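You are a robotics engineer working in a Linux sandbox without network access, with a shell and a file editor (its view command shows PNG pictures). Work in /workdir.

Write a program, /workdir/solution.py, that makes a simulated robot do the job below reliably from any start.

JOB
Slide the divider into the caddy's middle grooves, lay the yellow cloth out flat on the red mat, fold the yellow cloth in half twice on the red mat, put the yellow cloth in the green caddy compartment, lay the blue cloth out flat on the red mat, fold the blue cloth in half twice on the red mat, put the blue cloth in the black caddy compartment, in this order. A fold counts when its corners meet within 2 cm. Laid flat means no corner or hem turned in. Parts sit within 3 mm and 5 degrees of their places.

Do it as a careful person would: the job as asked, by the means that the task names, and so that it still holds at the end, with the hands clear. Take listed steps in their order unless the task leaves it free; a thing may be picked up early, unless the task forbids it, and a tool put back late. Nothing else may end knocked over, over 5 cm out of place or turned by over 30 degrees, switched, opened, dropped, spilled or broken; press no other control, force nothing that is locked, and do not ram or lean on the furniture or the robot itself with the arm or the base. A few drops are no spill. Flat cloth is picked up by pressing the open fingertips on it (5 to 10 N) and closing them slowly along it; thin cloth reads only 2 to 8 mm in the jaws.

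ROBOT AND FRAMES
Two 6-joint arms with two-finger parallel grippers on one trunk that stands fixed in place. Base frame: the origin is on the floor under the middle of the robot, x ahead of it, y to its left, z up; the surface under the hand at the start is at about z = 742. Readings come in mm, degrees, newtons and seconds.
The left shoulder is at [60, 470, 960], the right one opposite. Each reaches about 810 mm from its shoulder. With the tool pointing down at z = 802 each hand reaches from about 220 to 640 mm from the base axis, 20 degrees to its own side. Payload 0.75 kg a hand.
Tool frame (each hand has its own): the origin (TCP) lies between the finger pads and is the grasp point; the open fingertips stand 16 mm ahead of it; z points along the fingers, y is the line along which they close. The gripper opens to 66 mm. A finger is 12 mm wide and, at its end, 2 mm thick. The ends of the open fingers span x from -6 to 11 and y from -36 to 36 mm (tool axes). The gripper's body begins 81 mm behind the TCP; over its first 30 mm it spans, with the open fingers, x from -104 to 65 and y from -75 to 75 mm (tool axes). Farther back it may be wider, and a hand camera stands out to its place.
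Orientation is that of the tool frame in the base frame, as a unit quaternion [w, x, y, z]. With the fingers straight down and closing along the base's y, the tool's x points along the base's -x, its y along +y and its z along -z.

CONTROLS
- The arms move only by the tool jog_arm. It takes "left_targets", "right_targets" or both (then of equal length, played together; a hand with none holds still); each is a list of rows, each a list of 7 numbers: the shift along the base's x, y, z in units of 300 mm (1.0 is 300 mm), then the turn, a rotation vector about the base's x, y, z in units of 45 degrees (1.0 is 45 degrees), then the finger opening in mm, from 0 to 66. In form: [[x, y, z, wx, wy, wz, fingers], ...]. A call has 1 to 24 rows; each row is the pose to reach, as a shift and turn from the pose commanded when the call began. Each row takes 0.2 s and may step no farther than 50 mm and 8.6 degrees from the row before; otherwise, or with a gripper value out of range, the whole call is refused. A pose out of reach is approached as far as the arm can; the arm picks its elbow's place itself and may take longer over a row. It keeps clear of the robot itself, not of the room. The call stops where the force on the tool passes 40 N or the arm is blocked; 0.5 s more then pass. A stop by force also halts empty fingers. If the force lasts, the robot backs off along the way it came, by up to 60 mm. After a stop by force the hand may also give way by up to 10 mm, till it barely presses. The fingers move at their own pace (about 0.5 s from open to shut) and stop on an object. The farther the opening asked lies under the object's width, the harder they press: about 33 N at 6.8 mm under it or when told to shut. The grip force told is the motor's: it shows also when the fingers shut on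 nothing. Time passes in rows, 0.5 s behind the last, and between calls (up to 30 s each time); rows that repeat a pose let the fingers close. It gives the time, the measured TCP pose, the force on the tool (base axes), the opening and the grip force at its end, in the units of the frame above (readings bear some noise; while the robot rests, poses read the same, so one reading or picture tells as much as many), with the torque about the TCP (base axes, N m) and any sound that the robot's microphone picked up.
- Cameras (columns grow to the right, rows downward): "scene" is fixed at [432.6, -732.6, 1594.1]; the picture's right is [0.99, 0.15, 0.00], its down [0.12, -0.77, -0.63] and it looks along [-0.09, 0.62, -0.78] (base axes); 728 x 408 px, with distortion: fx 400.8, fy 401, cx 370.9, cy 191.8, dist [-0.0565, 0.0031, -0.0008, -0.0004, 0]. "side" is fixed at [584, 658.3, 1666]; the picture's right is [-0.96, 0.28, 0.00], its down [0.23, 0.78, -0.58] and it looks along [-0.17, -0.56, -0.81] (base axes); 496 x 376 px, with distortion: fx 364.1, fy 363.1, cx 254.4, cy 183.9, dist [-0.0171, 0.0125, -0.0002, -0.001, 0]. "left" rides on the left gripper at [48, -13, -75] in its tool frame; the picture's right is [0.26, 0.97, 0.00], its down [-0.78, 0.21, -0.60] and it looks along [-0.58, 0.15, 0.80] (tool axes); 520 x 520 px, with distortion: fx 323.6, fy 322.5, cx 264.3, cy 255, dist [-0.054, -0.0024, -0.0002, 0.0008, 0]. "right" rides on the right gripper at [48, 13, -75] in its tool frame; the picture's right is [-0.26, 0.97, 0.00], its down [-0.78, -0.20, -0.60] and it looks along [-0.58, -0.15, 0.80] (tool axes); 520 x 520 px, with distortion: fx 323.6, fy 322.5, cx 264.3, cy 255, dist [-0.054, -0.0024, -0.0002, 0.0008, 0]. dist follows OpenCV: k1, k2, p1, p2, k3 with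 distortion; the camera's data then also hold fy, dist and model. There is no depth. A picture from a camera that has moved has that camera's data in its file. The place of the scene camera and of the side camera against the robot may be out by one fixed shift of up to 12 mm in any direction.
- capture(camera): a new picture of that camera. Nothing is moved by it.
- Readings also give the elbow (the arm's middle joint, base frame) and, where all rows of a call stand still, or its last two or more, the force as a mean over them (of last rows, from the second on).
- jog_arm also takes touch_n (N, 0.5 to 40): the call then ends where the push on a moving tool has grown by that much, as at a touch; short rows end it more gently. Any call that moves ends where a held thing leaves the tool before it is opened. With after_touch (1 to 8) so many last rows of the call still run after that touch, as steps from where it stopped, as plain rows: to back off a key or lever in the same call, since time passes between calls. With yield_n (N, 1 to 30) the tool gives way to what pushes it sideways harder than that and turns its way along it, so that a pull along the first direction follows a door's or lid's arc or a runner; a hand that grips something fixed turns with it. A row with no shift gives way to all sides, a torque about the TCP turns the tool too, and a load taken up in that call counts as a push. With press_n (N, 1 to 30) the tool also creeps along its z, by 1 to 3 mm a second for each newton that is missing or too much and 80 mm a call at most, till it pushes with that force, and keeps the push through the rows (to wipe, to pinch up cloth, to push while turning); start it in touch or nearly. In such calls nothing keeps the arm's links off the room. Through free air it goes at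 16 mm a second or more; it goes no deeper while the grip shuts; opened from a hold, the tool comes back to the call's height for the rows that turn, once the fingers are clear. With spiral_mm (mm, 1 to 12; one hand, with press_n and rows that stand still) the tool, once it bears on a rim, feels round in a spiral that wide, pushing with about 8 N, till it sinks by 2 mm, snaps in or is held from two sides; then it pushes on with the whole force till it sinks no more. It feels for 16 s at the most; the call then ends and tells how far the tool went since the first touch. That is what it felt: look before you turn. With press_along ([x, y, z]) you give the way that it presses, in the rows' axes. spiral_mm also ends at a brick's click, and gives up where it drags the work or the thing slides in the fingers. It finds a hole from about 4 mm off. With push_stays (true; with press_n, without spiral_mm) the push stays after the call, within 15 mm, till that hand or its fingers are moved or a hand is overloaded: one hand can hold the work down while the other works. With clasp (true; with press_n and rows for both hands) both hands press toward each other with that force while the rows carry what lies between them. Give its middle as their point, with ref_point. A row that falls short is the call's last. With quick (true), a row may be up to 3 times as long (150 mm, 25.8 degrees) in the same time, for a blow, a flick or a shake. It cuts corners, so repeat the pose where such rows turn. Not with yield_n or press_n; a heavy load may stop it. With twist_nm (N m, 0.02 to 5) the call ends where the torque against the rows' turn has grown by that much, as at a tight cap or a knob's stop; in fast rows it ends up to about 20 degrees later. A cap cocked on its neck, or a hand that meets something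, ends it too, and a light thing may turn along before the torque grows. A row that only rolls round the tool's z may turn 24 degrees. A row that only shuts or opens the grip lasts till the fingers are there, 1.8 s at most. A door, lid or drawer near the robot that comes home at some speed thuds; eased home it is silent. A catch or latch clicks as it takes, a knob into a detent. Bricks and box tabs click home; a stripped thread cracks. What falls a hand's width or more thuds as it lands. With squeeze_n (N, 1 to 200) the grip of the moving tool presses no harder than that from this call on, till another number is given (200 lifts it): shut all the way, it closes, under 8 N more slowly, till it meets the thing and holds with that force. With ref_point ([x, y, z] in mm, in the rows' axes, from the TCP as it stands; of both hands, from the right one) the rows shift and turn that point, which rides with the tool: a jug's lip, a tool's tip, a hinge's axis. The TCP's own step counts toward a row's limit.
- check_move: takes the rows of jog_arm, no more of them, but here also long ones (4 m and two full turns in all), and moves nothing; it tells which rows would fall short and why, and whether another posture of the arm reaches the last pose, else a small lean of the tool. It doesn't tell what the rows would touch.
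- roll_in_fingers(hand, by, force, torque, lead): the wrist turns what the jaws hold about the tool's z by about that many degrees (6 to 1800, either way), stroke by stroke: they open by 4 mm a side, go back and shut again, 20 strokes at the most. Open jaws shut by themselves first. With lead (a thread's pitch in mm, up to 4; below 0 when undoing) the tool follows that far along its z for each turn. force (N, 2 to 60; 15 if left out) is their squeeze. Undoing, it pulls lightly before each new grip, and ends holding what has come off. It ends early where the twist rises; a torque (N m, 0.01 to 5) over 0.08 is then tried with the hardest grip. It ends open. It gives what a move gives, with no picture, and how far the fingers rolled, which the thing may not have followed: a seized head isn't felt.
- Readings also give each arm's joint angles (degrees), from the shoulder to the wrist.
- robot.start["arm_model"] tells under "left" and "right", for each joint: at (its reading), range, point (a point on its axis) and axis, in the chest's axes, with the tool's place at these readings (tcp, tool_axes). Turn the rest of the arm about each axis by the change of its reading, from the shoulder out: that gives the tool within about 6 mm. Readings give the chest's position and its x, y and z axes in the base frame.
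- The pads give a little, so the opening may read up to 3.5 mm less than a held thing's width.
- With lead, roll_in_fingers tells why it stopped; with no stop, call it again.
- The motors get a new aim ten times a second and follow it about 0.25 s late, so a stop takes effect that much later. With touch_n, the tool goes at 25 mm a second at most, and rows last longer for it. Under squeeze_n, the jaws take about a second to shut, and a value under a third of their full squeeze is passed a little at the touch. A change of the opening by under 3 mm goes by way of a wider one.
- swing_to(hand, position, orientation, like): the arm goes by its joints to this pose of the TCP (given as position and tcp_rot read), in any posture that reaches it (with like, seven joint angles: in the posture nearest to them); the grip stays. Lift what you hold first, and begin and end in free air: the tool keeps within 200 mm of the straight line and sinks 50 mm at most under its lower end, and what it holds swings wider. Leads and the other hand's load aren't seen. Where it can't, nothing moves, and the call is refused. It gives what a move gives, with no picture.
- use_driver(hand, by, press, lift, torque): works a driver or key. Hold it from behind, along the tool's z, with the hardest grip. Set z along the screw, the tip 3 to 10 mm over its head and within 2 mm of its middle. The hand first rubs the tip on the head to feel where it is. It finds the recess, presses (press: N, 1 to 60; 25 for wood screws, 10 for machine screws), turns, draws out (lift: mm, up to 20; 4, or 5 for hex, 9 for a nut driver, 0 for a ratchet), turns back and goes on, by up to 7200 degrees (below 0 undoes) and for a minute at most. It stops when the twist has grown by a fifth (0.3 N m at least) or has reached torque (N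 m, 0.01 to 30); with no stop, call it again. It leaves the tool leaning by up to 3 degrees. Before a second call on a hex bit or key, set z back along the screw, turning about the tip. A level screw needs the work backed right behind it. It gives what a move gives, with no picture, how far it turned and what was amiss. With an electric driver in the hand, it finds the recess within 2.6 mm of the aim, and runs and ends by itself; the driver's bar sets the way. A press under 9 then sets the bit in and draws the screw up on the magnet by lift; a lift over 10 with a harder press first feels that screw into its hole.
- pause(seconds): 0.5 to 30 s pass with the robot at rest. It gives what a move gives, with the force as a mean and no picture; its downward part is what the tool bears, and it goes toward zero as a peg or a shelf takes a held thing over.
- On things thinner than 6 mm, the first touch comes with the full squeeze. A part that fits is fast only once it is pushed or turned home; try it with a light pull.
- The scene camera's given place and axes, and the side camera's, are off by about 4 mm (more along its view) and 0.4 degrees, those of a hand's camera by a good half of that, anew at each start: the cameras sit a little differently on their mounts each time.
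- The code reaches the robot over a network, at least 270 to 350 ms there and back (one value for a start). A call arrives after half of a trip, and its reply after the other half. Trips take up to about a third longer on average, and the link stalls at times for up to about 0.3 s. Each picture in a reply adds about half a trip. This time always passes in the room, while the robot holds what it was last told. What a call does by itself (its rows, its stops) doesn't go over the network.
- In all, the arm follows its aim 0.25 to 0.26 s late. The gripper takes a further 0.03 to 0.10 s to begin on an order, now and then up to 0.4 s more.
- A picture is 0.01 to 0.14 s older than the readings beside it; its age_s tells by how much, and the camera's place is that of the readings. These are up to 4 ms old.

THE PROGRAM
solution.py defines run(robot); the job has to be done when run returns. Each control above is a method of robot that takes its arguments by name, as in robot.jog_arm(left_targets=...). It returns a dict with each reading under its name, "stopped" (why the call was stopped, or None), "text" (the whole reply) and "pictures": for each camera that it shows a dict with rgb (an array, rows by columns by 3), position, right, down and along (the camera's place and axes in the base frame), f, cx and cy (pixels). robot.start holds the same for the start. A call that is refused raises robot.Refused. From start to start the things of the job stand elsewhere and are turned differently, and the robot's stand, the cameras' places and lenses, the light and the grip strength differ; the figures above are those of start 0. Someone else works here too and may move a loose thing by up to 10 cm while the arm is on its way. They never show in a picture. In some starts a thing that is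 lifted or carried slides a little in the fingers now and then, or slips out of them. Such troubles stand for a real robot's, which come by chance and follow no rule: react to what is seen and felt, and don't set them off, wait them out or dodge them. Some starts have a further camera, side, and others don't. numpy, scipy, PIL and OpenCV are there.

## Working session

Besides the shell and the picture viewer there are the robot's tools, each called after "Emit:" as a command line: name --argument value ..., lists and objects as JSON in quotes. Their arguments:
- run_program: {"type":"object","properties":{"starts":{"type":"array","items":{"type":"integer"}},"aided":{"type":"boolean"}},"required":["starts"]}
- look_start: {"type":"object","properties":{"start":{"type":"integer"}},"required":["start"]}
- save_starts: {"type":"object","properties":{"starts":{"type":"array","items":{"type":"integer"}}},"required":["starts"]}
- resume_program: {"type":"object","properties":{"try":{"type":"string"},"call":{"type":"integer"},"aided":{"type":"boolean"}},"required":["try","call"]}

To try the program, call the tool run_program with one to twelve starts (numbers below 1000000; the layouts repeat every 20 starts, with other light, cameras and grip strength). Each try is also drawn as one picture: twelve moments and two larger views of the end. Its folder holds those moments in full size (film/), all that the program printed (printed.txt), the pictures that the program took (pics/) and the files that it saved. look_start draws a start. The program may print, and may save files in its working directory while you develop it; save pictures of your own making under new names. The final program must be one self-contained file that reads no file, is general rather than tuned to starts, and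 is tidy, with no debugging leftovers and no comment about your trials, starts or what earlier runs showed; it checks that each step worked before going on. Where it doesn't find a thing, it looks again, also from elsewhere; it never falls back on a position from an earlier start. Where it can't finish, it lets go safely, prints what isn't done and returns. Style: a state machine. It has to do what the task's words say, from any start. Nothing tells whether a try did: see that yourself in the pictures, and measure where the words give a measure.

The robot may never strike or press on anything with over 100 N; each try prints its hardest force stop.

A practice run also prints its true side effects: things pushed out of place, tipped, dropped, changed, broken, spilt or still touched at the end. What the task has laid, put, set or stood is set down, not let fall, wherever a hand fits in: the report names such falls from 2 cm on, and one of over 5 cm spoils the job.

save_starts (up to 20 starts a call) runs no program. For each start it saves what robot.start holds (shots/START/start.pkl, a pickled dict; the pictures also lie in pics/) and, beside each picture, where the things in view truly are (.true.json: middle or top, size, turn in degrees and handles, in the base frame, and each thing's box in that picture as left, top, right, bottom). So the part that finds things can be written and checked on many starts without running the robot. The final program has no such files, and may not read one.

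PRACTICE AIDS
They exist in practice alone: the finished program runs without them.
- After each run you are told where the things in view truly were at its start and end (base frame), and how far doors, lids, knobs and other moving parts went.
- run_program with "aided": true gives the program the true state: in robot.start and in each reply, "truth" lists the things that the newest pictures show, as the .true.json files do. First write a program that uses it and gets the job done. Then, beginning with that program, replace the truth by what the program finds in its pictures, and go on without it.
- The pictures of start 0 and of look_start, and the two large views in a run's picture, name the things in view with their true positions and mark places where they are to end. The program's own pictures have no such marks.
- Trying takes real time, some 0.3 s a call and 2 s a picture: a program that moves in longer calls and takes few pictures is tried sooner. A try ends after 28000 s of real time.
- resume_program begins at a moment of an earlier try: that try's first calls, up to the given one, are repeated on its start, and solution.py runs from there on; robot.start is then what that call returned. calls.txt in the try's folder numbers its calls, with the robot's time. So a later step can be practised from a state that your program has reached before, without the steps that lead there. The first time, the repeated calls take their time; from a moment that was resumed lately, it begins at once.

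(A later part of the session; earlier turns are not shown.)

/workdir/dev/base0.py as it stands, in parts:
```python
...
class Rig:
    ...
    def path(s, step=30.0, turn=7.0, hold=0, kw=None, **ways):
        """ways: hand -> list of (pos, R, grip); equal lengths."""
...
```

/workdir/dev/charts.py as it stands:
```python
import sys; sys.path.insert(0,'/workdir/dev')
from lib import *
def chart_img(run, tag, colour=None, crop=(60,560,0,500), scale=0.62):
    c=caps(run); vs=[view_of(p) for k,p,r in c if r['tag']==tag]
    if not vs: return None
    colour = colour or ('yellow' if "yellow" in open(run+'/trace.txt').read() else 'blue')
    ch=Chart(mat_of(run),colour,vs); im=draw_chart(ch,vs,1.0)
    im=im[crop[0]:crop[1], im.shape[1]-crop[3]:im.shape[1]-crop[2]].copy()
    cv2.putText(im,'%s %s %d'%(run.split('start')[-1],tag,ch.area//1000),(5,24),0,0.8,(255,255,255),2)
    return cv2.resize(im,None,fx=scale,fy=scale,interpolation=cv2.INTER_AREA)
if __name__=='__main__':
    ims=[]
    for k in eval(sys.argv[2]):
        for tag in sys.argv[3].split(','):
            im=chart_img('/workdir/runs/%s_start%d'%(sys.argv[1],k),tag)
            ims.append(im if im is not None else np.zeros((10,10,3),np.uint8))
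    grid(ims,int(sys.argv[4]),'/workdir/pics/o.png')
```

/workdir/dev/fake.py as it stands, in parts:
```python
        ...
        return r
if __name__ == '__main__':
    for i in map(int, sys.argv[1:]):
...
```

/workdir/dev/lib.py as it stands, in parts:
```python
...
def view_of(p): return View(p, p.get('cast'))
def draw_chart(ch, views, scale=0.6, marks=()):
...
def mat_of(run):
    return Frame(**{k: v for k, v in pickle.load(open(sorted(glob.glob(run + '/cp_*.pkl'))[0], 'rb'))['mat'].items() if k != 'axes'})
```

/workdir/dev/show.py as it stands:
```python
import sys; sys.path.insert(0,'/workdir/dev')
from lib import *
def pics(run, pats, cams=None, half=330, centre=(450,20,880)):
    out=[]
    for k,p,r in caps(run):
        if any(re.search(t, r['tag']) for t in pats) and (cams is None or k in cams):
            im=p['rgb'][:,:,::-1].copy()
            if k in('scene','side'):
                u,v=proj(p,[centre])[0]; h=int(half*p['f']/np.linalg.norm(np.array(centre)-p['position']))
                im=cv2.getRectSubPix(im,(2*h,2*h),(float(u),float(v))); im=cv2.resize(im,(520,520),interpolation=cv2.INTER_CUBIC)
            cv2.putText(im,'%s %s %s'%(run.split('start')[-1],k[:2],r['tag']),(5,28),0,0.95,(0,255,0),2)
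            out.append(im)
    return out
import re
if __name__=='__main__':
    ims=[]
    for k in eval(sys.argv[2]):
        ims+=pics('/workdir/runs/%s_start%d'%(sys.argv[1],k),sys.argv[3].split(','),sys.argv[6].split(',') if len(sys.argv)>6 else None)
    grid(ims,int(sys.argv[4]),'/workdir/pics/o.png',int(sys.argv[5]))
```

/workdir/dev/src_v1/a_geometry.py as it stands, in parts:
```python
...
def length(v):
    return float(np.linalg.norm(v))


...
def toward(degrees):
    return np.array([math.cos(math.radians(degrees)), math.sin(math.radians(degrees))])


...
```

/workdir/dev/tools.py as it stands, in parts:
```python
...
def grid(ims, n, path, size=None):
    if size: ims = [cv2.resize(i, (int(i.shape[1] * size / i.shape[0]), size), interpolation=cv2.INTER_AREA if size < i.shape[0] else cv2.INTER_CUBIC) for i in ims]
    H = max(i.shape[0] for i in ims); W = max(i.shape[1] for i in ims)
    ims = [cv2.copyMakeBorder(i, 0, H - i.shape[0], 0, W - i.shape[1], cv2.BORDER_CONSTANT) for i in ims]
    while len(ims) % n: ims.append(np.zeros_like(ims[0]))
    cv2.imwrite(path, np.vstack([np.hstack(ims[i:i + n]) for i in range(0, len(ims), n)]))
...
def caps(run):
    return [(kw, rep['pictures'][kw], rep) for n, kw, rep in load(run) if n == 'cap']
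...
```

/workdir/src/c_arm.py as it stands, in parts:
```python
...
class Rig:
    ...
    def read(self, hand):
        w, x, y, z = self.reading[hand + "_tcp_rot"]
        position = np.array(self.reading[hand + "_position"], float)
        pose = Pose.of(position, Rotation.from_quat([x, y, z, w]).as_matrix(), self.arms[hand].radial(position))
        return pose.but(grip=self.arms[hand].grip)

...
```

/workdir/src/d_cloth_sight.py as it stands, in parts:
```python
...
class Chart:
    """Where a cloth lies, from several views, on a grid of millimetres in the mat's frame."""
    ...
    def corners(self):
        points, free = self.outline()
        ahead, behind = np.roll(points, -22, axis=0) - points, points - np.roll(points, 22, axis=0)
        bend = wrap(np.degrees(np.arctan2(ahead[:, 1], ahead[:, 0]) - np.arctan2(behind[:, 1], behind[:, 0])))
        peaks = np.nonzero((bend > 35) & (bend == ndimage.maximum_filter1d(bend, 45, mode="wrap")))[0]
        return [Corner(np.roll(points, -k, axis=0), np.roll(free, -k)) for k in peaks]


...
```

Emit:
run_program --starts '[0,1,2,3,4,5,6,7,8,9,10,11]' --aided true

```text
start 0: the program ran to its end; ended at 400 s after 174 calls; force stops 2, the hardest at 40 N; side effects: none; picture: runs/010_start0/film.png
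truly, at the start (base frame, mm): divider middle [337.0, -197.0, 770.0], turned 7.0 degrees; yellow cloth middle [369.0, 370.0, 761.0]; red mat top [450.0, 50.0, 742.0], turned -90.0 degrees; green caddy compartment top [347.0, -355.0, 747.0], turned -90.0 degrees; blue cloth middle [588.0, 385.0, 757.0]; black caddy compartment top [563.0, -355.0, 747.0], turned -90.0 degrees; slotted rest middle [337.0, -197.0, 749.0], turned 7.0 degrees; wooden caddy middle [455.0, -355.0, 761.0], turned -90.0 degrees
truly, at the end (base frame, mm): divider middle [337.0, -197.0, 770.0], turned 7.0 degrees; yellow cloth middle [310.0, 286.0, 755.0]; red mat top [450.0, 50.0, 742.0], turned -90.0 degrees; green caddy compartment top [347.0, -355.0, 747.0], turned -90.0 degrees; blue cloth middle [588.0, 385.0, 757.0]; black caddy compartment top [563.0, -355.0, 747.0], turned -90.0 degrees; slotted rest middle [337.0, -197.0, 749.0], turned 7.0 degrees; wooden caddy middle [455.0, -355.0, 761.0], turned -90.0 degrees
yellow False

start 1: the program ran to its end; ended at 488 s after 237 calls; force stops 0; side effects: none; picture: runs/010_start1/film.png
truly, at the start (base frame, mm): divider middle [334.0, -242.0, 770.0], turned 2.0 degrees; yellow cloth middle [319.0, 320.0, 761.0]; red mat top [400.0, 0.0, 742.0], turned -90.0 degrees; green caddy compartment top [297.0, -405.0, 747.0], turned -90.0 degrees; blue cloth middle [538.0, 335.0, 757.0]; black caddy compartment top [513.0, -405.0, 747.0], turned -90.0 degrees; slotted rest middle [334.0, -242.0, 749.0], turned 2.0 degrees
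truly, at the end (base frame, mm): divider middle [334.0, -242.0, 770.0], turned 2.0 degrees; yellow cloth middle [316.0, 341.0, 760.0]; red mat top [400.0, 0.0, 742.0], turned -90.0 degrees; green caddy compartment top [297.0, -405.0, 747.0], turned -90.0 degrees; blue cloth middle [378.0, -1.0, 745.0]; black caddy compartment top [513.0, -405.0, 747.0], turned -90.0 degrees; slotted rest middle [334.0, -242.0, 749.0], turned 2.0 degrees; wooden caddy middle [405.0, -405.0, 761.0], turned -90.0 degrees
blue False

start 2: the program ran to its end; ended at 620 s after 266 calls; force stops 0; side effects: buffing cloth is still touched; picture: runs/010_start2/film.png
truly, at the start (base frame, mm): divider middle [328.0, -244.0, 770.0], turned 5.0 degrees; yellow cloth middle [319.0, 320.0, 761.0]; red mat top [400.0, 0.0, 742.0], turned -90.0 degrees; green caddy compartment top [297.0, -405.0, 747.0], turned -90.0 degrees; blue cloth middle [538.0, 335.0, 757.0]; black caddy compartment top [513.0, -405.0, 747.0], turned -90.0 degrees; slotted rest middle [328.0, -244.0, 749.0], turned 5.0 degrees; wooden caddy middle [405.0, -405.0, 761.0], turned -90.0 degrees
truly, at the end (base frame, mm): divider middle [328.0, -244.0, 770.0], turned 5.0 degrees; yellow cloth middle [342.0, 27.0, 749.0]; red mat top [400.0, 0.0, 742.0], turned -90.0 degrees; green caddy compartment top [297.0, -405.0, 747.0], turned -90.0 degrees; blue cloth middle [538.0, 335.0, 757.0]; black caddy compartment top [513.0, -405.0, 747.0], turned -90.0 degrees; slotted rest middle [328.0, -244.0, 749.0], turned 5.0 degrees; wooden caddy middle [405.0, -405.0, 761.0], turned -90.0 degrees
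yellow False

start 3: the program ran to its end; ended at 586 s after 264 calls; force stops 0; side effects: none; picture: runs/010_start3/film.png
truly, at the start (base frame, mm): divider middle [308.0, -247.0, 770.0], turned -6.0 degrees; yellow cloth middle [319.0, 320.0, 761.0]; red mat top [400.0, 0.0, 742.0], turned -90.0 degrees; green caddy compartment top [297.0, -405.0, 747.0], turned -90.0 degrees; blue cloth middle [538.0, 335.0, 757.0]; black caddy compartment top [513.0, -405.0, 747.0], turned -90.0 degrees; slotted rest middle [308.0, -247.0, 749.0], turned -6.0 degrees; wooden caddy middle [405.0, -405.0, 761.0], turned -90.0 degrees
truly, at the end (base frame, mm): divider middle [308.0, -247.0, 770.0], turned -6.0 degrees; yellow cloth middle [469.0, -16.0, 754.0]; red mat top [400.0, 0.0, 742.0], turned -90.0 degrees; green caddy compartment top [297.0, -405.0, 747.0], turned -90.0 degrees; blue cloth middle [538.0, 335.0, 757.0]; black caddy compartment top [513.0, -405.0, 747.0], turned -90.0 degrees; slotted rest middle [308.0, -247.0, 749.0], turned -6.0 degrees; wooden caddy middle [405.0, -405.0, 761.0], turned -90.0 degrees
yellow False

start 4: the program ran to its end; ended at 543 s after 236 calls; force stops 0; side effects: dusting cloth is still touched; picture: runs/010_start4/film.png
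truly, at the start (base frame, mm): divider middle [459.0, -195.0, 770.0], turned 5.0 degrees; yellow cloth middle [369.0, 370.0, 761.0]; red mat top [450.0, 50.0, 742.0], turned -90.0 degrees; green caddy compartment top [347.0, -355.0, 747.0], turned -90.0 degrees; blue cloth middle [588.0, 385.0, 757.0]; black caddy compartment top [563.0, -355.0, 747.0], turned -90.0 degrees; slotted rest middle [459.0, -195.0, 749.0], turned 5.0 degrees; wooden caddy middle [455.0, -355.0, 761.0], turned -90.0 degrees
truly, at the end (base frame, mm): divider middle [459.0, -195.0, 770.0], turned 5.0 degrees; yellow cloth middle [369.0, 370.0, 761.0]; red mat top [450.0, 50.0, 742.0], turned -90.0 degrees; green caddy compartment top [347.0, -355.0, 747.0], turned -90.0 degrees; blue cloth middle [329.0, 88.0, 749.0]; black caddy compartment top [563.0, -355.0, 747.0], turned -90.0 degrees; slotted rest middle [459.0, -195.0, 749.0], turned 5.0 degrees; wooden caddy middle [455.0, -355.0, 761.0], turned -90.0 degrees
blue False

start 5: the program ran to its end; ended at 638 s after 284 calls; force stops 1, the hardest at 45 N; side effects: buffing cloth is still touched; picture: runs/010_start5/film.png
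truly, at the start (base frame, mm): divider middle [311.0, -255.0, 770.0], turned 1.0 degrees; yellow cloth middle [319.0, 320.0, 761.0]; red mat top [400.0, 0.0, 742.0], turned -90.0 degrees; green caddy compartment top [297.0, -405.0, 747.0], turned -90.0 degrees; blue cloth middle [538.0, 335.0, 757.0]; black caddy compartment top [513.0, -405.0, 747.0], turned -90.0 degrees; slotted rest middle [311.0, -255.0, 749.0], turned 1.0 degrees
truly, at the end (base frame, mm): divider middle [311.0, -255.0, 770.0], turned 1.0 degrees; yellow cloth middle [374.0, 43.0, 748.0]; red mat top [400.0, 0.0, 742.0], turned -90.0 degrees; green caddy compartment top [297.0, -405.0, 747.0], turned -90.0 degrees; blue cloth middle [538.0, 335.0, 757.0]; black caddy compartment top [513.0, -405.0, 747.0], turned -90.0 degrees; slotted rest middle [311.0, -255.0, 749.0], turned 1.0 degrees; wooden caddy middle [405.0, -405.0, 761.0], turned -90.0 degrees
yellow False

start 6: the program ran to its end; ended at 494 s after 224 calls; force stops 0; side effects: none; picture: runs/010_start6/film.png
truly, at the start (base frame, mm): divider middle [385.0, -253.0, 770.0], turned 9.0 degrees; yellow cloth middle [319.0, 320.0, 761.0]; red mat top [400.0, 0.0, 742.0], turned -90.0 degrees; green caddy compartment top [297.0, -405.0, 747.0], turned -90.0 degrees; blue cloth middle [538.0, 335.0, 757.0]; black caddy compartment top [513.0, -405.0, 747.0], turned -90.0 degrees; slotted rest middle [385.0, -253.0, 749.0], turned 9.0 degrees; wooden caddy middle [405.0, -405.0, 761.0], turned -90.0 degrees
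truly, at the end (base frame, mm): divider middle [385.0, -253.0, 770.0], turned 9.0 degrees; yellow cloth middle [375.0, 15.0, 746.0]; red mat top [400.0, 0.0, 742.0], turned -90.0 degrees; green caddy compartment top [297.0, -405.0, 747.0], turned -90.0 degrees; blue cloth middle [538.0, 335.0, 757.0]; black caddy compartment top [513.0, -405.0, 747.0], turned -90.0 degrees; slotted rest middle [385.0, -253.0, 749.0], turned 9.0 degrees; wooden caddy middle [405.0, -405.0, 761.0], turned -90.0 degrees
yellow False

start 7: the program ran to its end; ended at 466 s after 238 calls; force stops 0; side effects: none; picture: runs/010_start7/film.png
truly, at the start (base frame, mm): divider middle [372.0, -252.0, 770.0], turned -2.0 degrees; yellow cloth middle [319.0, 320.0, 761.0]; red mat top [400.0, 0.0, 742.0], turned -90.0 degrees; green caddy compartment top [297.0, -405.0, 747.0], turned -90.0 degrees; blue cloth middle [538.0, 335.0, 757.0]; black caddy compartment top [513.0, -405.0, 747.0], turned -90.0 degrees; slotted rest middle [372.0, -252.0, 749.0], turned -2.0 degrees; wooden caddy middle [405.0, -405.0, 761.0], turned -90.0 degrees
truly, at the end (base frame, mm): divider middle [372.0, -252.0, 770.0], turned -2.0 degrees; yellow cloth middle [316.0, 362.0, 758.0]; red mat top [400.0, 0.0, 742.0], turned -90.0 degrees; green caddy compartment top [297.0, -405.0, 747.0], turned -90.0 degrees; blue cloth middle [397.0, 8.0, 744.0]; black caddy compartment top [513.0, -405.0, 747.0], turned -90.0 degrees; slotted rest middle [372.0, -252.0, 749.0], turned -2.0 degrees; wooden caddy middle [405.0, -405.0, 761.0], turned -90.0 degrees
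blue False

start 8: the program ran to its end; ended at 556 s after 261 calls; force stops 0; side effects: none; picture: runs/010_start8/film.png
truly, at the start (base frame, mm): divider middle [326.0, -246.0, 770.0], turned -8.0 degrees; yellow cloth middle [319.0, 320.0, 761.0]; red mat top [400.0, 0.0, 742.0], turned -90.0 degrees; green caddy compartment top [297.0, -405.0, 747.0], turned -90.0 degrees; blue cloth middle [538.0, 335.0, 757.0]; black caddy compartment top [513.0, -405.0, 747.0], turned -90.0 degrees; slotted rest middle [326.0, -246.0, 749.0], turned -8.0 degrees; wooden caddy middle [405.0, -405.0, 761.0], turned -90.0 degrees
truly, at the end (base frame, mm): divider middle [326.0, -246.0, 770.0], turned -8.0 degrees; yellow cloth middle [480.0, -6.0, 748.0]; red mat top [400.0, 0.0, 742.0], turned -90.0 degrees; green caddy compartment top [297.0, -405.0, 747.0], turned -90.0 degrees; blue cloth middle [538.0, 335.0, 757.0]; black caddy compartment top [513.0, -405.0, 747.0], turned -90.0 degrees; slotted rest middle [326.0, -246.0, 749.0], turned -8.0 degrees; wooden caddy middle [405.0, -405.0, 761.0], turned -90.0 degrees
yellow False

start 9: the program ran to its end; ended at 312 s after 154 calls; force stops 0; side effects: none; picture: runs/010_start9/film.png
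truly, at the start (base frame, mm): divider middle [356.0, -261.0, 770.0], turned 1.0 degrees; yellow cloth middle [319.0, 320.0, 761.0]; red mat top [400.0, 0.0, 742.0], turned -90.0 degrees; green caddy compartment top [297.0, -405.0, 747.0], turned -90.0 degrees; blue cloth middle [538.0, 335.0, 757.0]; black caddy compartment top [513.0, -405.0, 747.0], turned -90.0 degrees; slotted rest middle [356.0, -261.0, 749.0], turned 1.0 degrees; wooden caddy middle [405.0, -405.0, 761.0], turned -90.0 degrees
truly, at the end (base frame, mm): divider middle [356.0, -261.0, 770.0], turned 1.0 degrees; yellow cloth middle [375.0, 2.0, 744.0]; red mat top [400.0, 0.0, 742.0], turned -90.0 degrees; green caddy compartment top [297.0, -405.0, 747.0], turned -90.0 degrees; blue cloth middle [538.0, 335.0, 757.0]; black caddy compartment top [513.0, -405.0, 747.0], turned -90.0 degrees; slotted rest middle [356.0, -261.0, 749.0], turned 1.0 degrees; wooden caddy middle [405.0, -405.0, 761.0], turned -90.0 degrees
yellow False

start 10: the program ran to its end; ended at 513 s after 229 calls; force stops 0; side effects: dusting cloth is still touched; picture: runs/010_start10/film.png
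truly, at the start (base frame, mm): divider middle [356.0, -254.0, 770.0], turned -8.0 degrees; yellow cloth middle [319.0, 320.0, 761.0]; red mat top [400.0, 0.0, 742.0], turned -90.0 degrees; green caddy compartment top [297.0, -405.0, 747.0], turned -90.0 degrees; blue cloth middle [538.0, 335.0, 757.0]; black caddy compartment top [513.0, -405.0, 747.0], turned -90.0 degrees; slotted rest middle [356.0, -254.0, 749.0], turned -8.0 degrees; wooden caddy middle [405.0, -405.0, 761.0], turned -90.0 degrees
truly, at the end (base frame, mm): divider middle [356.0, -254.0, 770.0], turned -8.0 degrees; yellow cloth middle [313.0, 352.0, 758.0]; red mat top [400.0, 0.0, 742.0], turned -90.0 degrees; green caddy compartment top [297.0, -405.0, 747.0], turned -90.0 degrees; blue cloth middle [327.0, 48.0, 750.0]; black caddy compartment top [513.0, -405.0, 747.0], turned -90.0 degrees; slotted rest middle [356.0, -254.0, 749.0], turned -8.0 degrees; wooden caddy middle [405.0, -405.0, 761.0], turned -90.0 degrees
blue False

start 11: the program ran to its end; ended at 234 s after 104 calls; force stops 3, the hardest at 40 N; side effects: none; picture: runs/010_start11/film.png
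truly, at the start (base frame, mm): divider middle [333.0, -190.0, 770.0], turned 1.0 degrees; yellow cloth middle [369.0, 370.0, 761.0]; red mat top [450.0, 50.0, 742.0], turned -90.0 degrees; green caddy compartment top [347.0, -355.0, 747.0], turned -90.0 degrees; blue cloth middle [588.0, 385.0, 757.0]; black caddy compartment top [563.0, -355.0, 747.0], turned -90.0 degrees; slotted rest middle [333.0, -190.0, 749.0], turned 1.0 degrees; wooden caddy middle [455.0, -355.0, 761.0], turned -90.0 degrees
truly, at the end (base frame, mm): divider middle [333.0, -190.0, 770.0], turned 1.0 degrees; yellow cloth middle [533.0, -73.0, 763.0]; red mat top [450.0, 50.0, 742.0], turned -90.0 degrees; green caddy compartment top [347.0, -355.0, 747.0], turned -90.0 degrees; blue cloth middle [588.0, 386.0, 757.0]; black caddy compartment top [563.0, -355.0, 747.0], turned -90.0 degrees; slotted rest middle [333.0, -190.0, 749.0], turned 1.0 degrees; wooden caddy middle [455.0, -355.0, 761.0], turned -90.0 degrees
yellow False
```

```bash
cd /workdir; cat > dev/flow.py <<'EOF'
import sys,re,glob
run=sys.argv[1]
ks=eval(sys.argv[2]) if len(sys.argv)>2 else sorted(int(d.split('start')[-1]) for d in glob.glob('/workdir/runs/%s_start*'%run))
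for k in ks:
    out=[];last=None
    for l in open('/workdir/runs/%s_start%d/trace.txt'%(run,k)):
        if l.startswith('=='):
            m=re.match(r'== (\w):(\S+) -> (\S+) t=(\d+) real=(\d+) ?(.*)',l)
            name=m.group(2).replace('take_','').replace('inspect','I').replace('draw_out','draw').replace('neighbour','nb').replace('smooth','sm')
            out.append((m.group(1).upper()+': ' if m.group(1)!=last else '')+name+('('+m.group(6).strip()+')' if m.group(6).strip() else '')); last=m.group(1); t=m.group(4),m.group(5)
        elif 'Error' in l: out.append(l.strip())
    print(k,' '.join(out),'t=%s real=%s'%t)
EOF
python3 dev/flow.py 010
```

```text
0 Y: I1(24k [152 190 178 144] m63 r27) draw1 tail1 nb1 I2(66k [243 291 208 295] m28 r25) draw2 I3(19k [134 139 141 115] m24 r18) draw3 tail2 nb2 I4(29k [367 118 149 191] m74 r44) draw4 tail3 nb3 I5(29k [156 244 134  94] m18 r35) draw5 tail4 I6(20k [147 173 222 105] m43 r35) t=398 real=1944
1 B: I1(27k [169 141 123 197] m22 r32) draw1 tail1 nb1 I2(68k [286 265 275 215] m12 r36) sm1 I3(78k [298 264 293 265] m5 r6) sm2 I4(65k [294 221 295 226] m7 r6) sm3 I5(51k [292 162 268 203] m12 r16) draw2 I6(51k [292 163 268 203] m12 r17) draw3 tail2 nb2 I7(32k [ 90 186 319 155] m24 r33) draw4 tail3 nb3 I8(76k [292 261 287 269] m18 r13) sm4 I9(76k [297 271 294 249] m8 r6) sm5 I10(66k [299 228 292 224] m7 r5) t=487 real=2103
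2 Y: I1(25k [158 180 178 149] m57 r27) draw1 tail1 nb1 I2(46k [262 307 190 122] m63 r49) draw2 tail2 nb2 I3(56k [195 281 157 294] m30 r40) draw3 tail3 nb3 I4(28k [168 115 351 181] m81 r29) draw4 tail4 nb4 nb5 I5(74k [299 275 254 262] m14 r28) sm1 I6(77k [289 265 296 266] m6 r7) sm2 I7(69k [292 239 293 240] m6 r4) sm3 I8(58k [296 202 287 206] m8 r5) draw5 tail5 t=620 real=2550
3 Y: I1(25k [154 188 179 144] m60 r27) draw1 tail1 nb1 I2(38k [316 138 227 195] m30 r25) draw2 tail2 nb2 I3(74k [295 255 271 273] m20 r17) sm1 I4(76k [297 264 294 251] m6 r7) sm2 I5(68k [296 240 295 226] m8 r6) sm3 I6(56k [308 203 274 188] m18 r19) draw3 tail3 nb3 I7(33k [127 128 251 273] m43 r50) draw4 tail4 nb4 I8(30k [219 345 154  80] m46 r32) draw5 tail5 nb5 I9(53k [200 167 239 305] m27 r44) t=585 real=2292
4 B: I1(28k [171 139 149 212] m29 r27) draw1 tail1 nb1 I2(27k [  0 120 351 297] m49 r71) draw2 tail2 nb2 I3(36k [192  97 202 218] m7 r37) draw3 tail3 nb3 I4(66k [261 249 251 267] m17 r15) sm1 I5(70k [213 279 339 220] m44 r48) sm2 I6(64k [199 227 358 245] m39 r44) sm3 I7(53k [289 175 270 205] m16 r12) draw4 tail4 nb4 nb5 t=542 real=2234
5 Y: I1(24k [152 188 175 145] m61 r27) draw1 tail1 nb1 I2(67k [229 297 236 284] m29 r19) draw2 tail2 nb2 nb3 I3(34k [ 98 183 340 187] m44 r33) draw3 tail3 nb4 I4(62k [339 254 216 217] m31 r31) sm1 I5(74k [256 254 324 272] m36 r39) sm2 I6(72k [251 249 331 265] m37 r38) sm3 I7(66k [225 222 355 257] m44 r40) sm4 I8(53k [374 202 206 208] m53 r35) draw4 tail4 nb5 I9(35k [173 300 167 101] m7 r39) draw5 tail5 t=638 real=2382
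6 Y: I1(25k [238 156 105 164] m30 r27) draw1 tail1 nb1 I2(45k [255 132 254 199] m21 r44) draw2 tail2 nb2 I3(75k [276 286 248 296] m20 r13) sm1 I4(72k [285 253 293 247] m7 r12) sm2 I5(65k [295 218 293 227] m8 r7) sm3 I6(54k [294 174 293 198] m9 r6) draw3 tail3 nb3 I7(67k [278 242 281 243] m16 r12) sm4 I8(76k [289 272 299 252] m15 r12) sm5 I9(70k [301 245 294 229] m8 r6) t=492 real=2120
7 B: I1(27k [175 133 132 210] m28 r26) draw1 tail1 nb1 I2(75k [273 308 243 278] m21 r16) sm1 I3(78k [285 267 296 273] m10 r7) sm2 I4(67k [291 230 295 234] m6 r7) sm3 I5(53k [293 192 276 189] m10 r7) draw2 tail2 nb2 nb3 I6(35k [254 119 151 230] m38 r38) draw3 tail3 nb4 I7(66k [312 233 230 257] m29 r49) sm4 I8(77k [291 269 296 262] m9 r7) sm5 I9(76k [295 250 295 266] m4 r4) t=465 real=2021
8 Y: I1(25k [158 190 183 147] m61 r27) draw1 tail1 nb1 I2(39k [339 229 173 112] m58 r40) draw2 tail2 nb2 I3(67k [262 220 297 258] m14 r25) sm1 I4(77k [258 261 328 277] m33 r33) sm2 I5(68k [256 235 332 244] m38 r41) sm3 I6(57k [294 189 296 200] m10 r9) draw3 tail3 nb3 I7(64k [253 244 247 270] m9 r11) sm4 I8(61k [247 209 237 283] m12 r34) sm5 I9(58k [222 193 243 282] m14 r36) draw4 tail4 nb4 I10(63k [244 240 225 287] m21 r20) t=554 real=2236
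9 Y: I1(25k [156 181 178 147] m59 r27) draw1 tail1 nb1 I2(73k [260 252 292 285] m19 r15) sm1 I3(77k [281 265 299 273] m9 r8) sm2 I4(73k [256 266 321 250] m27 r29) sm3 I5(59k [299 205 287 204] m9 r7) sm4 I6(78k [299 255 296 278] m11 r7) sm5 I7(73k [303 256 293 239] m7 r6) t=311 real=1194
10 B: I1(27k [171 142 124 198] m22 r32) draw1 tail1 nb1 I2(72k [275 277 289 237] m11 r17) sm1 I3(78k [294 269 295 265] m6 r6) sm2 I4(66k [296 221 295 227] m4 r4) sm3 I5(52k [298 178 295 176] m5 r4) draw2 tail2 nb2 I6(30k [106 162 313 151] m13 r40) draw3 tail3 nb3 nb4 nb5 I7(32k [291  70 182 218] m47 r50) draw4 tail4 t=513 real=2281
11 Y: I1(24k [155 186 173 145] m58 r27) draw1 tail1 nb1 I2(76k [308 278 241 284] m33 r36) draw2 I3(13k [131  84 120 116] m17 r18) draw3 I4(14k [120 161 115 102] m28 r16) draw4 I5(16k [ 95 134 126 129] m25 r22) draw5 I6(16k [ 97 134 124 129] m24 r21) t=232 real=944
```

```bash
cd /workdir/dev; python3 - <<'EOF'
import sys; sys.path.insert(0,'/workdir/dev')
from lib import *
from show import pics
from charts import chart_img
ims=[]
for k in (10,2):
    run='/workdir/runs/010_start%d'%k
    tags=[]
    for c,p,r in caps(run):
        if r['tag'] not in tags: tags.append(r['tag'])
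    if k==10: print(tags[:22])
    for pat,cams in (('smooth1 take$',['left']),('smooth1 .*held',['left','scene']),('smooth1 .*left',['left','right']),('smooth2 take$',['left'])):
        ims+=pics(run,[pat],cams,half=230,centre=(400,0,760))
grid(ims,6,'/workdir/pics/o.png',320)
EOF
grep -E "smooth1" ../runs/010_start10/trace.txt | cut -c1-330
```

```text
['start ', 'b:inspect1 see', 'b:inspect1 ', 'b:draw_out1 take', 'b:take_tail1 see', 'b:take_tail1 take', 'b:take_neighbour1 see', 'b:take_neighbour1 take', 'b:inspect2 see', 'b:smooth1 take', 'b:smooth1 let_go held', 'b:smooth1 let_go left', 'b:inspect3 see', 'b:smooth2 take', 'b:smooth2 let_go held', 'b:smooth2 let_go left', 'b:inspect4 see', 'b:smooth3 take', 'b:smooth3 let_go held', 'b:smooth3 let_go left', 'b:inspect5 see', 'b:draw_out2 take']
#64 b:smooth1 take t=132.0 n7   | l tip[415.5 147.7 879.3] aim[417.5 148.3 867.4] yaw-107 lean[ 1. -0.] F[-1.  1.  2.] o47.9 g0 | r tip[ 360.  -114.1  880.6] aim[ 366.4 -113.   867.6] yaw83 lean[ 1. -1.] F[2. 0. 2.] o47.5 g0
#67 b:smooth1 take.pinch t=136.1 n4   | l tip[414.8 144.9 765.1] aim[417.6 148.3 762.5] yaw-105 lean[ 1. -0.] F[ 0. -1.  2.] o47.9 g0 | r tip[ 363.1 -111.8  762. ] aim[ 366.4 -112.8  762.6] yaw82 lean[ 0. -1.] F[-1. -1.  2.] o47.5 g0
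#68 b:smooth1 take.pinch t=137.4 n2   | l tip[418.1 151.5 743.9] aim[419.9 150.6 743.6] yaw-105 lean[-1.  0.] F[-6.  5.  9.] o47.8 g0 | r tip[ 369.5 -111.9  744.1] aim[ 368.5 -113.3  743.6] yaw82 lean[0. 1.] F[-0.  1.  2.] o47.5 g0
#69 b:smooth1 take.pinch t=144.7 n8   | l tip[420.1 151.  743.6] aim[418.1 151.5 743.9] yaw-105 lean[-0. -0.] F[-2.  2.  9.] o2.4 g7 | r tip[ 368.8 -111.   743.3] aim[ 369.5 -111.9  744.1] yaw82 lean[0. 1.] F[-3. -2. 10.] o1.8 g33
#70 b:smooth1 take.pinch t=146.3 n3   | l tip[420.  151.1 743.6] aim[420.1 151.  743.6] yaw-105 lean[-0. -0.] F[-5.  3.  7.] o2.1 g33
#71 b:smooth1 lay t=150.5 n16   | l tip[ 643.5  130.  1023.6] aim[ 640.3  131.2 1037. ] yaw-95 lean[ 31. -19.] F[-11.   6.  -3.] o2.1 g33 | r tip[ 645.1 -127.9 1019.2] aim[ 642.1 -128.2 1032.9] yaw92 lean[31. 19.] F[-11.  -6.  -3.] o1.8 g33
#72 b:smooth1 lay t=155.5 n19   | l tip[292.1 139.9 756.6] aim[294.5 133.1 752.7] yaw-94 lean[1. 0.] F[ 4. -4. -4.] o2.1 g33 | r tip[ 296.6 -135.7  756.1] aim[ 295.4 -130.4  752.6] yaw93 lean[ 1. -1.] F[ 4.  5. -4.] o1.8 g33
#76 b:smooth1 let_go.let_go t=159.9 n6   | l tip[290.5 142.1 817.8] aim[291.2 139.9 820.5] yaw-94 lean[1. 1.] F[ 1.  1. -3.] o60.5 g0 | r tip[ 292.1 -140.   816. ] aim[ 296.5 -135.3  820.6] yaw93 lean[ 1. -2.] F[ 0. -1. -4.] o60.5 g0
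== b:smooth1 -> inspect t=160 real=700 
```

View /workdir/pics/o.png

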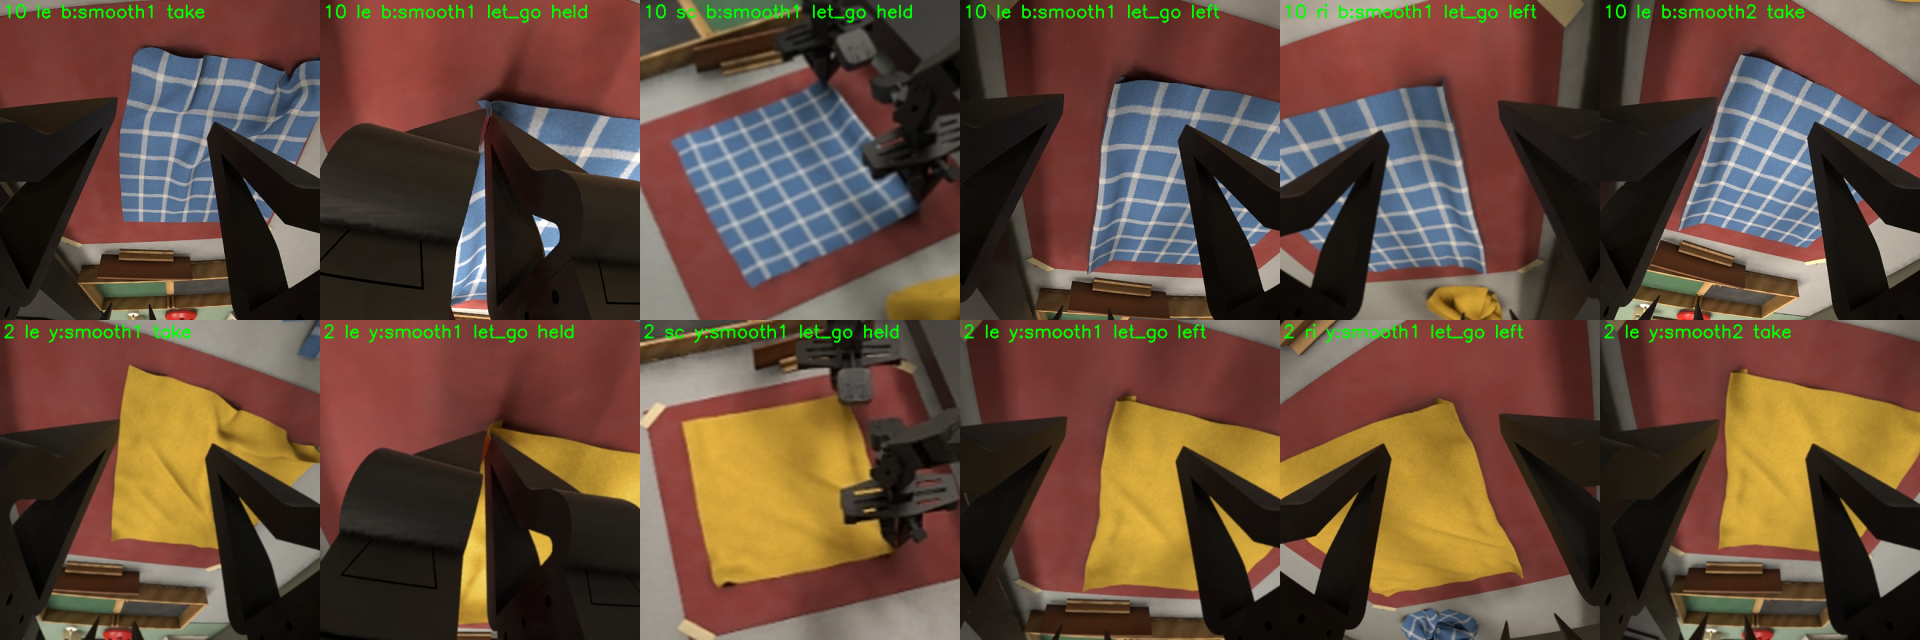

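```bash
cd /workdir/dev
cat > charts.py <<'EOF'
import sys; sys.path.insert(0,'/workdir/dev')
from lib import *
import re
def pinches(run, state):
    """fingertip pairs where the hands came down in that state"""
    out=[]; lines=[l for l in open(run+'/trace.txt') if (' '+state+' ') in l and 'pinch' in l]
    for l in lines[1:2]:
        for m in re.finditer(r'\| (\w) tip\[([^\]]*)\] aim\S*.*? yaw(-?\d+).*? o([\d.]+)', l):
            tip=np.array(m.group(2).split(),float)[:2]; d=toward(float(m.group(3))+90)*float(m.group(4))/2
            out+= [tip+d, tip-d]
    ops=re.findall(r' o([\d.]+) g(\d+)', lines[-1]) if lines else []
    return out, ' '.join('%s/%s'%o for o in ops)
def chart_img(run, state, crop=(60,560,0,500), scale=0.62, sub='see', marks_from=None):
    vs=[view_of(p) for k,p,r in caps(run) if r['tag'].startswith(state+' ') and re.search(sub, r['tag'])]
    if not vs: return None
    ch=Chart(mat_of(run),'yellow' if state[0]=='y' else 'blue',vs); marks,ops=pinches(run,marks_from or state)
    im=draw_chart(ch,vs,1.0,marks)
    im=im[crop[0]:crop[1], im.shape[1]-crop[3]:im.shape[1]-crop[2]].copy()
    cv2.putText(im,'%s %s %d %s'%(run.split('start')[-1],state[2:].replace('take_','')[:4]+state[-1],ch.area//1000,ops),(5,26),0,0.9,(255,255,255),2)
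    return cv2.resize(im,None,fx=scale,fy=scale,interpolation=cv2.INTER_AREA)
def states(run): return [l.split()[1] for l in open(run+'/trace.txt') if l.startswith('==')]
if __name__=='__main__':
    ims=[]
    for k in eval(sys.argv[2]):
        run='/workdir/runs/%s_start%d'%(sys.argv[1],k)
        for st in states(run):
            if any(re.search(t,st) for t in sys.argv[3].split(',')):
                im=chart_img(run,st,scale=float(sys.argv[5]) if len(sys.argv)>5 else 0.62)
                if im is not None: ims.append(im)
    grid(ims,int(sys.argv[4]),'/workdir/pics/o.png')
EOF
python3 - <<'EOF'
import sys; sys.path.insert(0,'/workdir/dev')
from charts import *
import functools, tools, charts
charts.caps=functools.lru_cache(1)(tools.caps)
pairs=[]
for k in range(12):
    run='/workdir/runs/010_start%d'%k; S=states(run)
    for a,b in zip(S,S[1:]):
        if 'neighbour' in a and 'inspect' in b:
            x,y=chart_img(run,a,scale=0.62,crop=(130,530,20,480)),chart_img(run,b,scale=0.62,crop=(10,480,20,480))
            pairs.append((x,cv2.resize(y,(int(y.shape[1]*0.66),int(y.shape[0]*0.66)),interpolation=cv2.INTER_AREA)))
pickle.dump(pairs,open('/tmp/pairs.pkl','wb')); print(len(pairs))
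def sheet(P,path):
    ims=[np.hstack([x,cv2.copyMakeBorder(y,0,x.shape[0]-y.shape[0],0,6,cv2.BORDER_CONSTANT)]) for x,y in P]
    grid(ims,4,path)
sheet(pairs[:20],'/workdir/pics/o.png'); sheet(pairs[20:],'/workdir/pics/o2.png')
EOF
```

```text
37
```

View /workdir/pics/o.png

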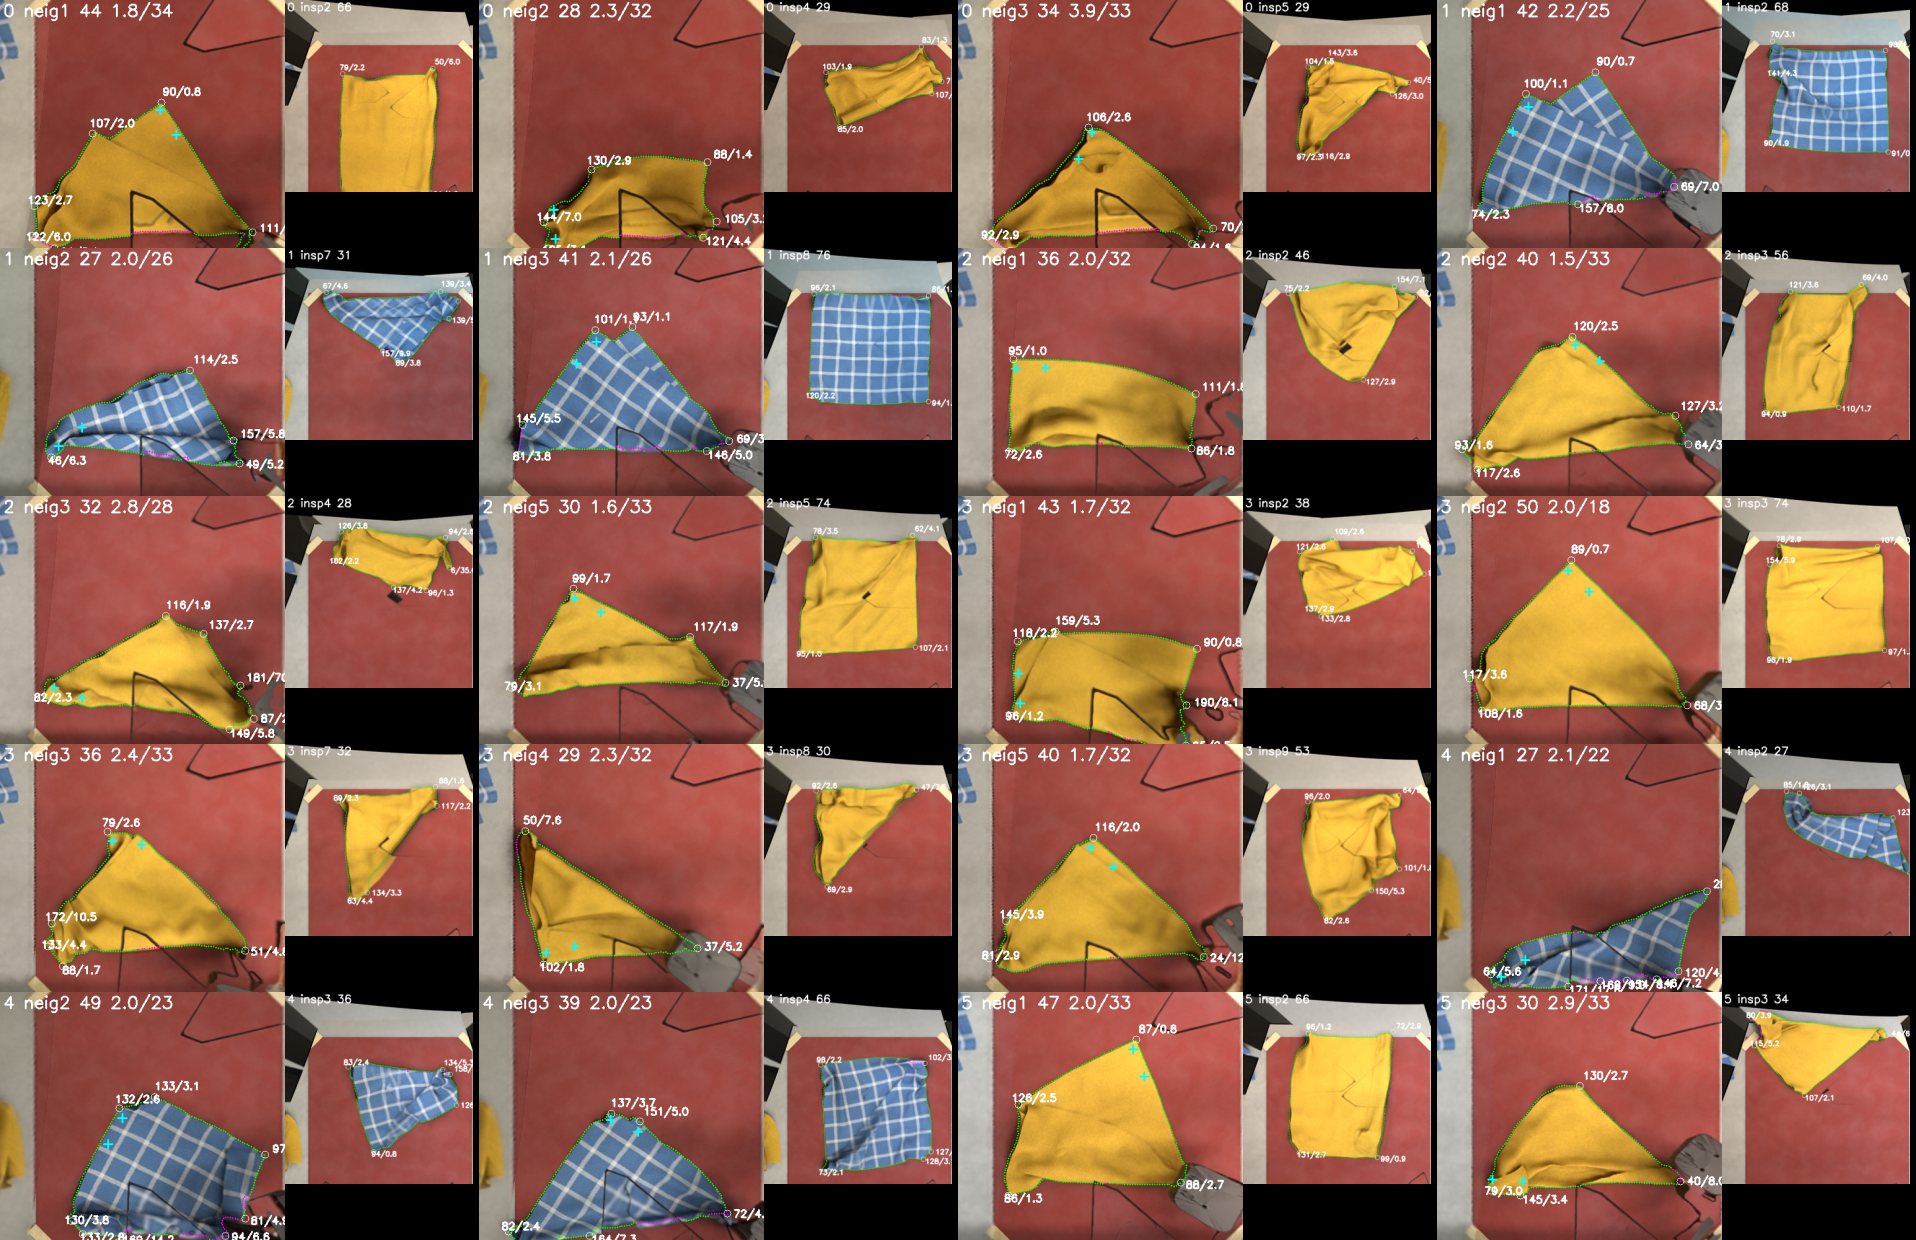

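```bash
cd /workdir/dev; python3 - <<'EOF'
import sys; sys.path.insert(0,'/workdir/dev')
from charts import *
def tipof(lines,h):
    for l in lines[::-1]:
        m=re.search(r'\| %s tip\[([^\]]*)\].*? o([\d.]+) g(\d+)'%h,l)
        if m: return np.array(m.group(1).split(),float)[:2], m.group(2)
for k in range(12):
    run='/workdir/runs/010_start%d'%k; S=states(run); C=caps(run); mat=mat_of(run); L=open(run+'/trace.txt').read().splitlines()
    def chart(st): return Chart(mat,'yellow' if st[0]=='y' else 'blue',[view_of(p) for c,p,r in C if r['tag']==st+' see'])
    def upto(st): return L[:[i for i,l in enumerate(L) if ' '+st+' ' in l][0]]
    line=''
    for a,b in zip(S,S[1:]+['']):
        if 'tail' in a:
            anc,o=tipof(upto(a),'l'); c=min(chart(a).corners(),key=lambda c:c.doubt-length(c.tip-anc)/25)
            line='%d %s hold %s tail d%.0f a%.0f q%.1f'%(k,a[-1],o,length(c.tip-anc),c.angle,c.doubt)
        if 'neighbour' in a and 'inspect' in b:
            anc,o=tipof(upto(a),'r'); ch=chart(a); cs=ch.corners(); c=max(cs,key=lambda c:c.tip[0]-12*c.doubt)
            m,_=pinches(run,a); took=length(np.mean(m,axis=0)-c.tip)<60 if m else None
            res=[l for l in L if l.startswith('== '+b)][0].split()[6]
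            print(line,'| hold %s area %d tip x%.0f d%.0f a%.0f q%.1f took=%s'%(o,ch.area//1000,c.tip[0]-anc[0],length(c.tip-anc),c.angle,c.doubt,took),'->',res)
EOF
```

```text
0 1 hold 1.9 tail d325 a94 q1.1 | hold 1.6 area 44 tip x203 d238 a90 q0.8 took=True -> 66k
0 2 hold 2.2 tail d255 a90 q0.9 | hold 2.3 area 28 tip x101 d105 a88 q1.4 took=False -> 29k
0 3 hold 2.4 tail d329 a64 q3.9 | hold 1.2 area 34 tip x160 d227 a106 q2.6 took=True -> 29k
1 1 hold 2.2 tail d312 a92 q1.0 | hold 1.4 area 42 tip x195 d226 a90 q0.7 took=False -> 68k
1 2 hold 2.4 tail d324 a97 q1.2 | hold 2.7 area 27 tip x113 d133 a114 q2.5 took=False -> 32k
1 3 hold 1.8 tail d349 a98 q1.2 | hold 1.9 area 41 tip x187 d236 a93 q1.1 took=False -> 76k
2 1 hold 2.3 tail d289 a86 q1.0 | hold 1.9 area 36 tip x125 d297 a95 q1.0 took=True -> 46k
2 2 hold 2.1 tail d336 a91 q1.2 | hold 1.7 area 40 tip x160 d232 a120 q2.5 took=True -> 56k
2 3 hold 1.9 tail d267 a153 q4.6 | hold 2.6 area 32 tip x114 d156 a116 q1.9 took=False -> 28k
2 4 hold 2.2 tail d329 a81 q2.6 | hold 1.9 area 30 tip x154 d281 a99 q1.7 took=True -> 74k
3 1 hold 2.2 tail d260 a91 q1.6 | hold 1.9 area 43 tip x78 d88 a90 q0.8 took=False -> 38k
3 2 hold 1.7 tail d333 a93 q1.4 | hold 2.0 area 50 tip x221 d277 a89 q0.7 took=True -> 74k
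3 3 hold 1.9 tail d244 a94 q1.4 | hold 1.6 area 36 tip x183 d265 a79 q2.6 took=True -> 33k
3 4 hold 2.9 tail d218 a89 q2.4 | hold 2.0 area 29 tip x180 d310 a50 q7.6 took=False -> 30k
3 5 hold 2.9 tail d293 a57 q4.4 | hold 7.0 area 40 tip x175 d229 a116 q2.0 took=True -> 53k
4 1 hold 2.8 tail d351 a85 q1.3 | hold 2.2 area 27 tip x134 d156 a28 q9.2 took=False -> 27k
4 2 hold 1.8 tail d267 a112 q1.8 | hold 2.4 area 49 tip x202 d227 a133 q3.1 took=False -> 36k
4 3 hold 2.4 tail d359 a89 q1.5 | hold 2.1 area 39 tip x177 d254 a137 q3.7 took=True -> 66k
5 1 hold 1.9 tail d283 a95 q0.9 | hold 8.6 area 47 tip x224 d235 a87 q0.8 took=True -> 67k
5 2 hold 2.3 tail d297 a106 q2.1 | hold 1.9 area 30 tip x147 d203 a130 q2.7 took=False -> 34k
5 3 hold 1.4 tail d286 a101 q1.5 | hold 1.6 area 74 tip x279 d281 a111 q1.9 took=False -> 62k
5 4 hold 1.8 tail d326 a87 q1.3 | hold 1.9 area 39 tip x182 d252 a100 q1.9 took=True -> 35k
6 1 hold 2.5 tail d255 a102 q2.1 | hold 2.3 area 44 tip x162 d162 a89 q0.9 took=False -> 45k
6 2 hold 2.9 tail d241 a106 q2.1 | hold 1.6 area 40 tip x199 d236 a95 q1.2 took=True -> 75k
6 3 hold 1.7 tail d312 a89 q1.5 | hold 1.8 area 38 tip x203 d274 a93 q1.2 took=True -> 67k
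7 1 hold 2.5 tail d316 a77 q2.2 | hold 2.0 area 45 tip x213 d253 a90 q0.7 took=True -> 75k
7 2 hold 2.0 tail d293 a101 q1.2 | hold 2.1 area 34 tip x184 d216 a93 q1.6 took=False -> 35k
7 3 hold 2.3 tail d348 a111 q2.2 | hold 2.4 area 40 tip x182 d256 a88 q0.9 took=True -> 66k
8 1 hold 1.9 tail d270 a108 q1.5 | hold 2.9 area 40 tip x128 d128 a94 q1.3 took=False -> 39k
8 2 hold 1.8 tail d351 a96 q1.5 | hold 2.4 area 47 tip x193 d275 a106 q2.3 took=True -> 67k
8 3 hold 2.0 tail d324 a84 q1.5 | hold 1.8 area 38 tip x180 d240 a110 q2.1 took=True -> 64k
8 4 hold 2.2 tail d327 a84 q1.2 | hold 3.0 area 47 tip x209 d236 a93 q2.1 took=True -> 63k
9 1 hold 1.8 tail d293 a86 q0.9 | hold 1.7 area 65 tip x262 d282 a92 q1.1 took=True -> 73k
10 1 hold 2.3 tail d311 a93 q1.1 | hold 1.6 area 42 tip x194 d237 a92 q1.3 took=False -> 72k
10 2 hold 2.0 tail d321 a84 q1.4 | hold 1.9 area 34 tip x144 d192 a130 q3.1 took=False -> 30k
10 3 hold 1.8 tail d297 a96 q1.1 | hold 2.6 area 34 tip x167 d214 a111 q2.3 took=False -> 32k
11 1 hold 3.5 tail d321 a95 q0.9 | hold 1.6 area 43 tip x199 d272 a89 q0.7 took=True -> 76k
```

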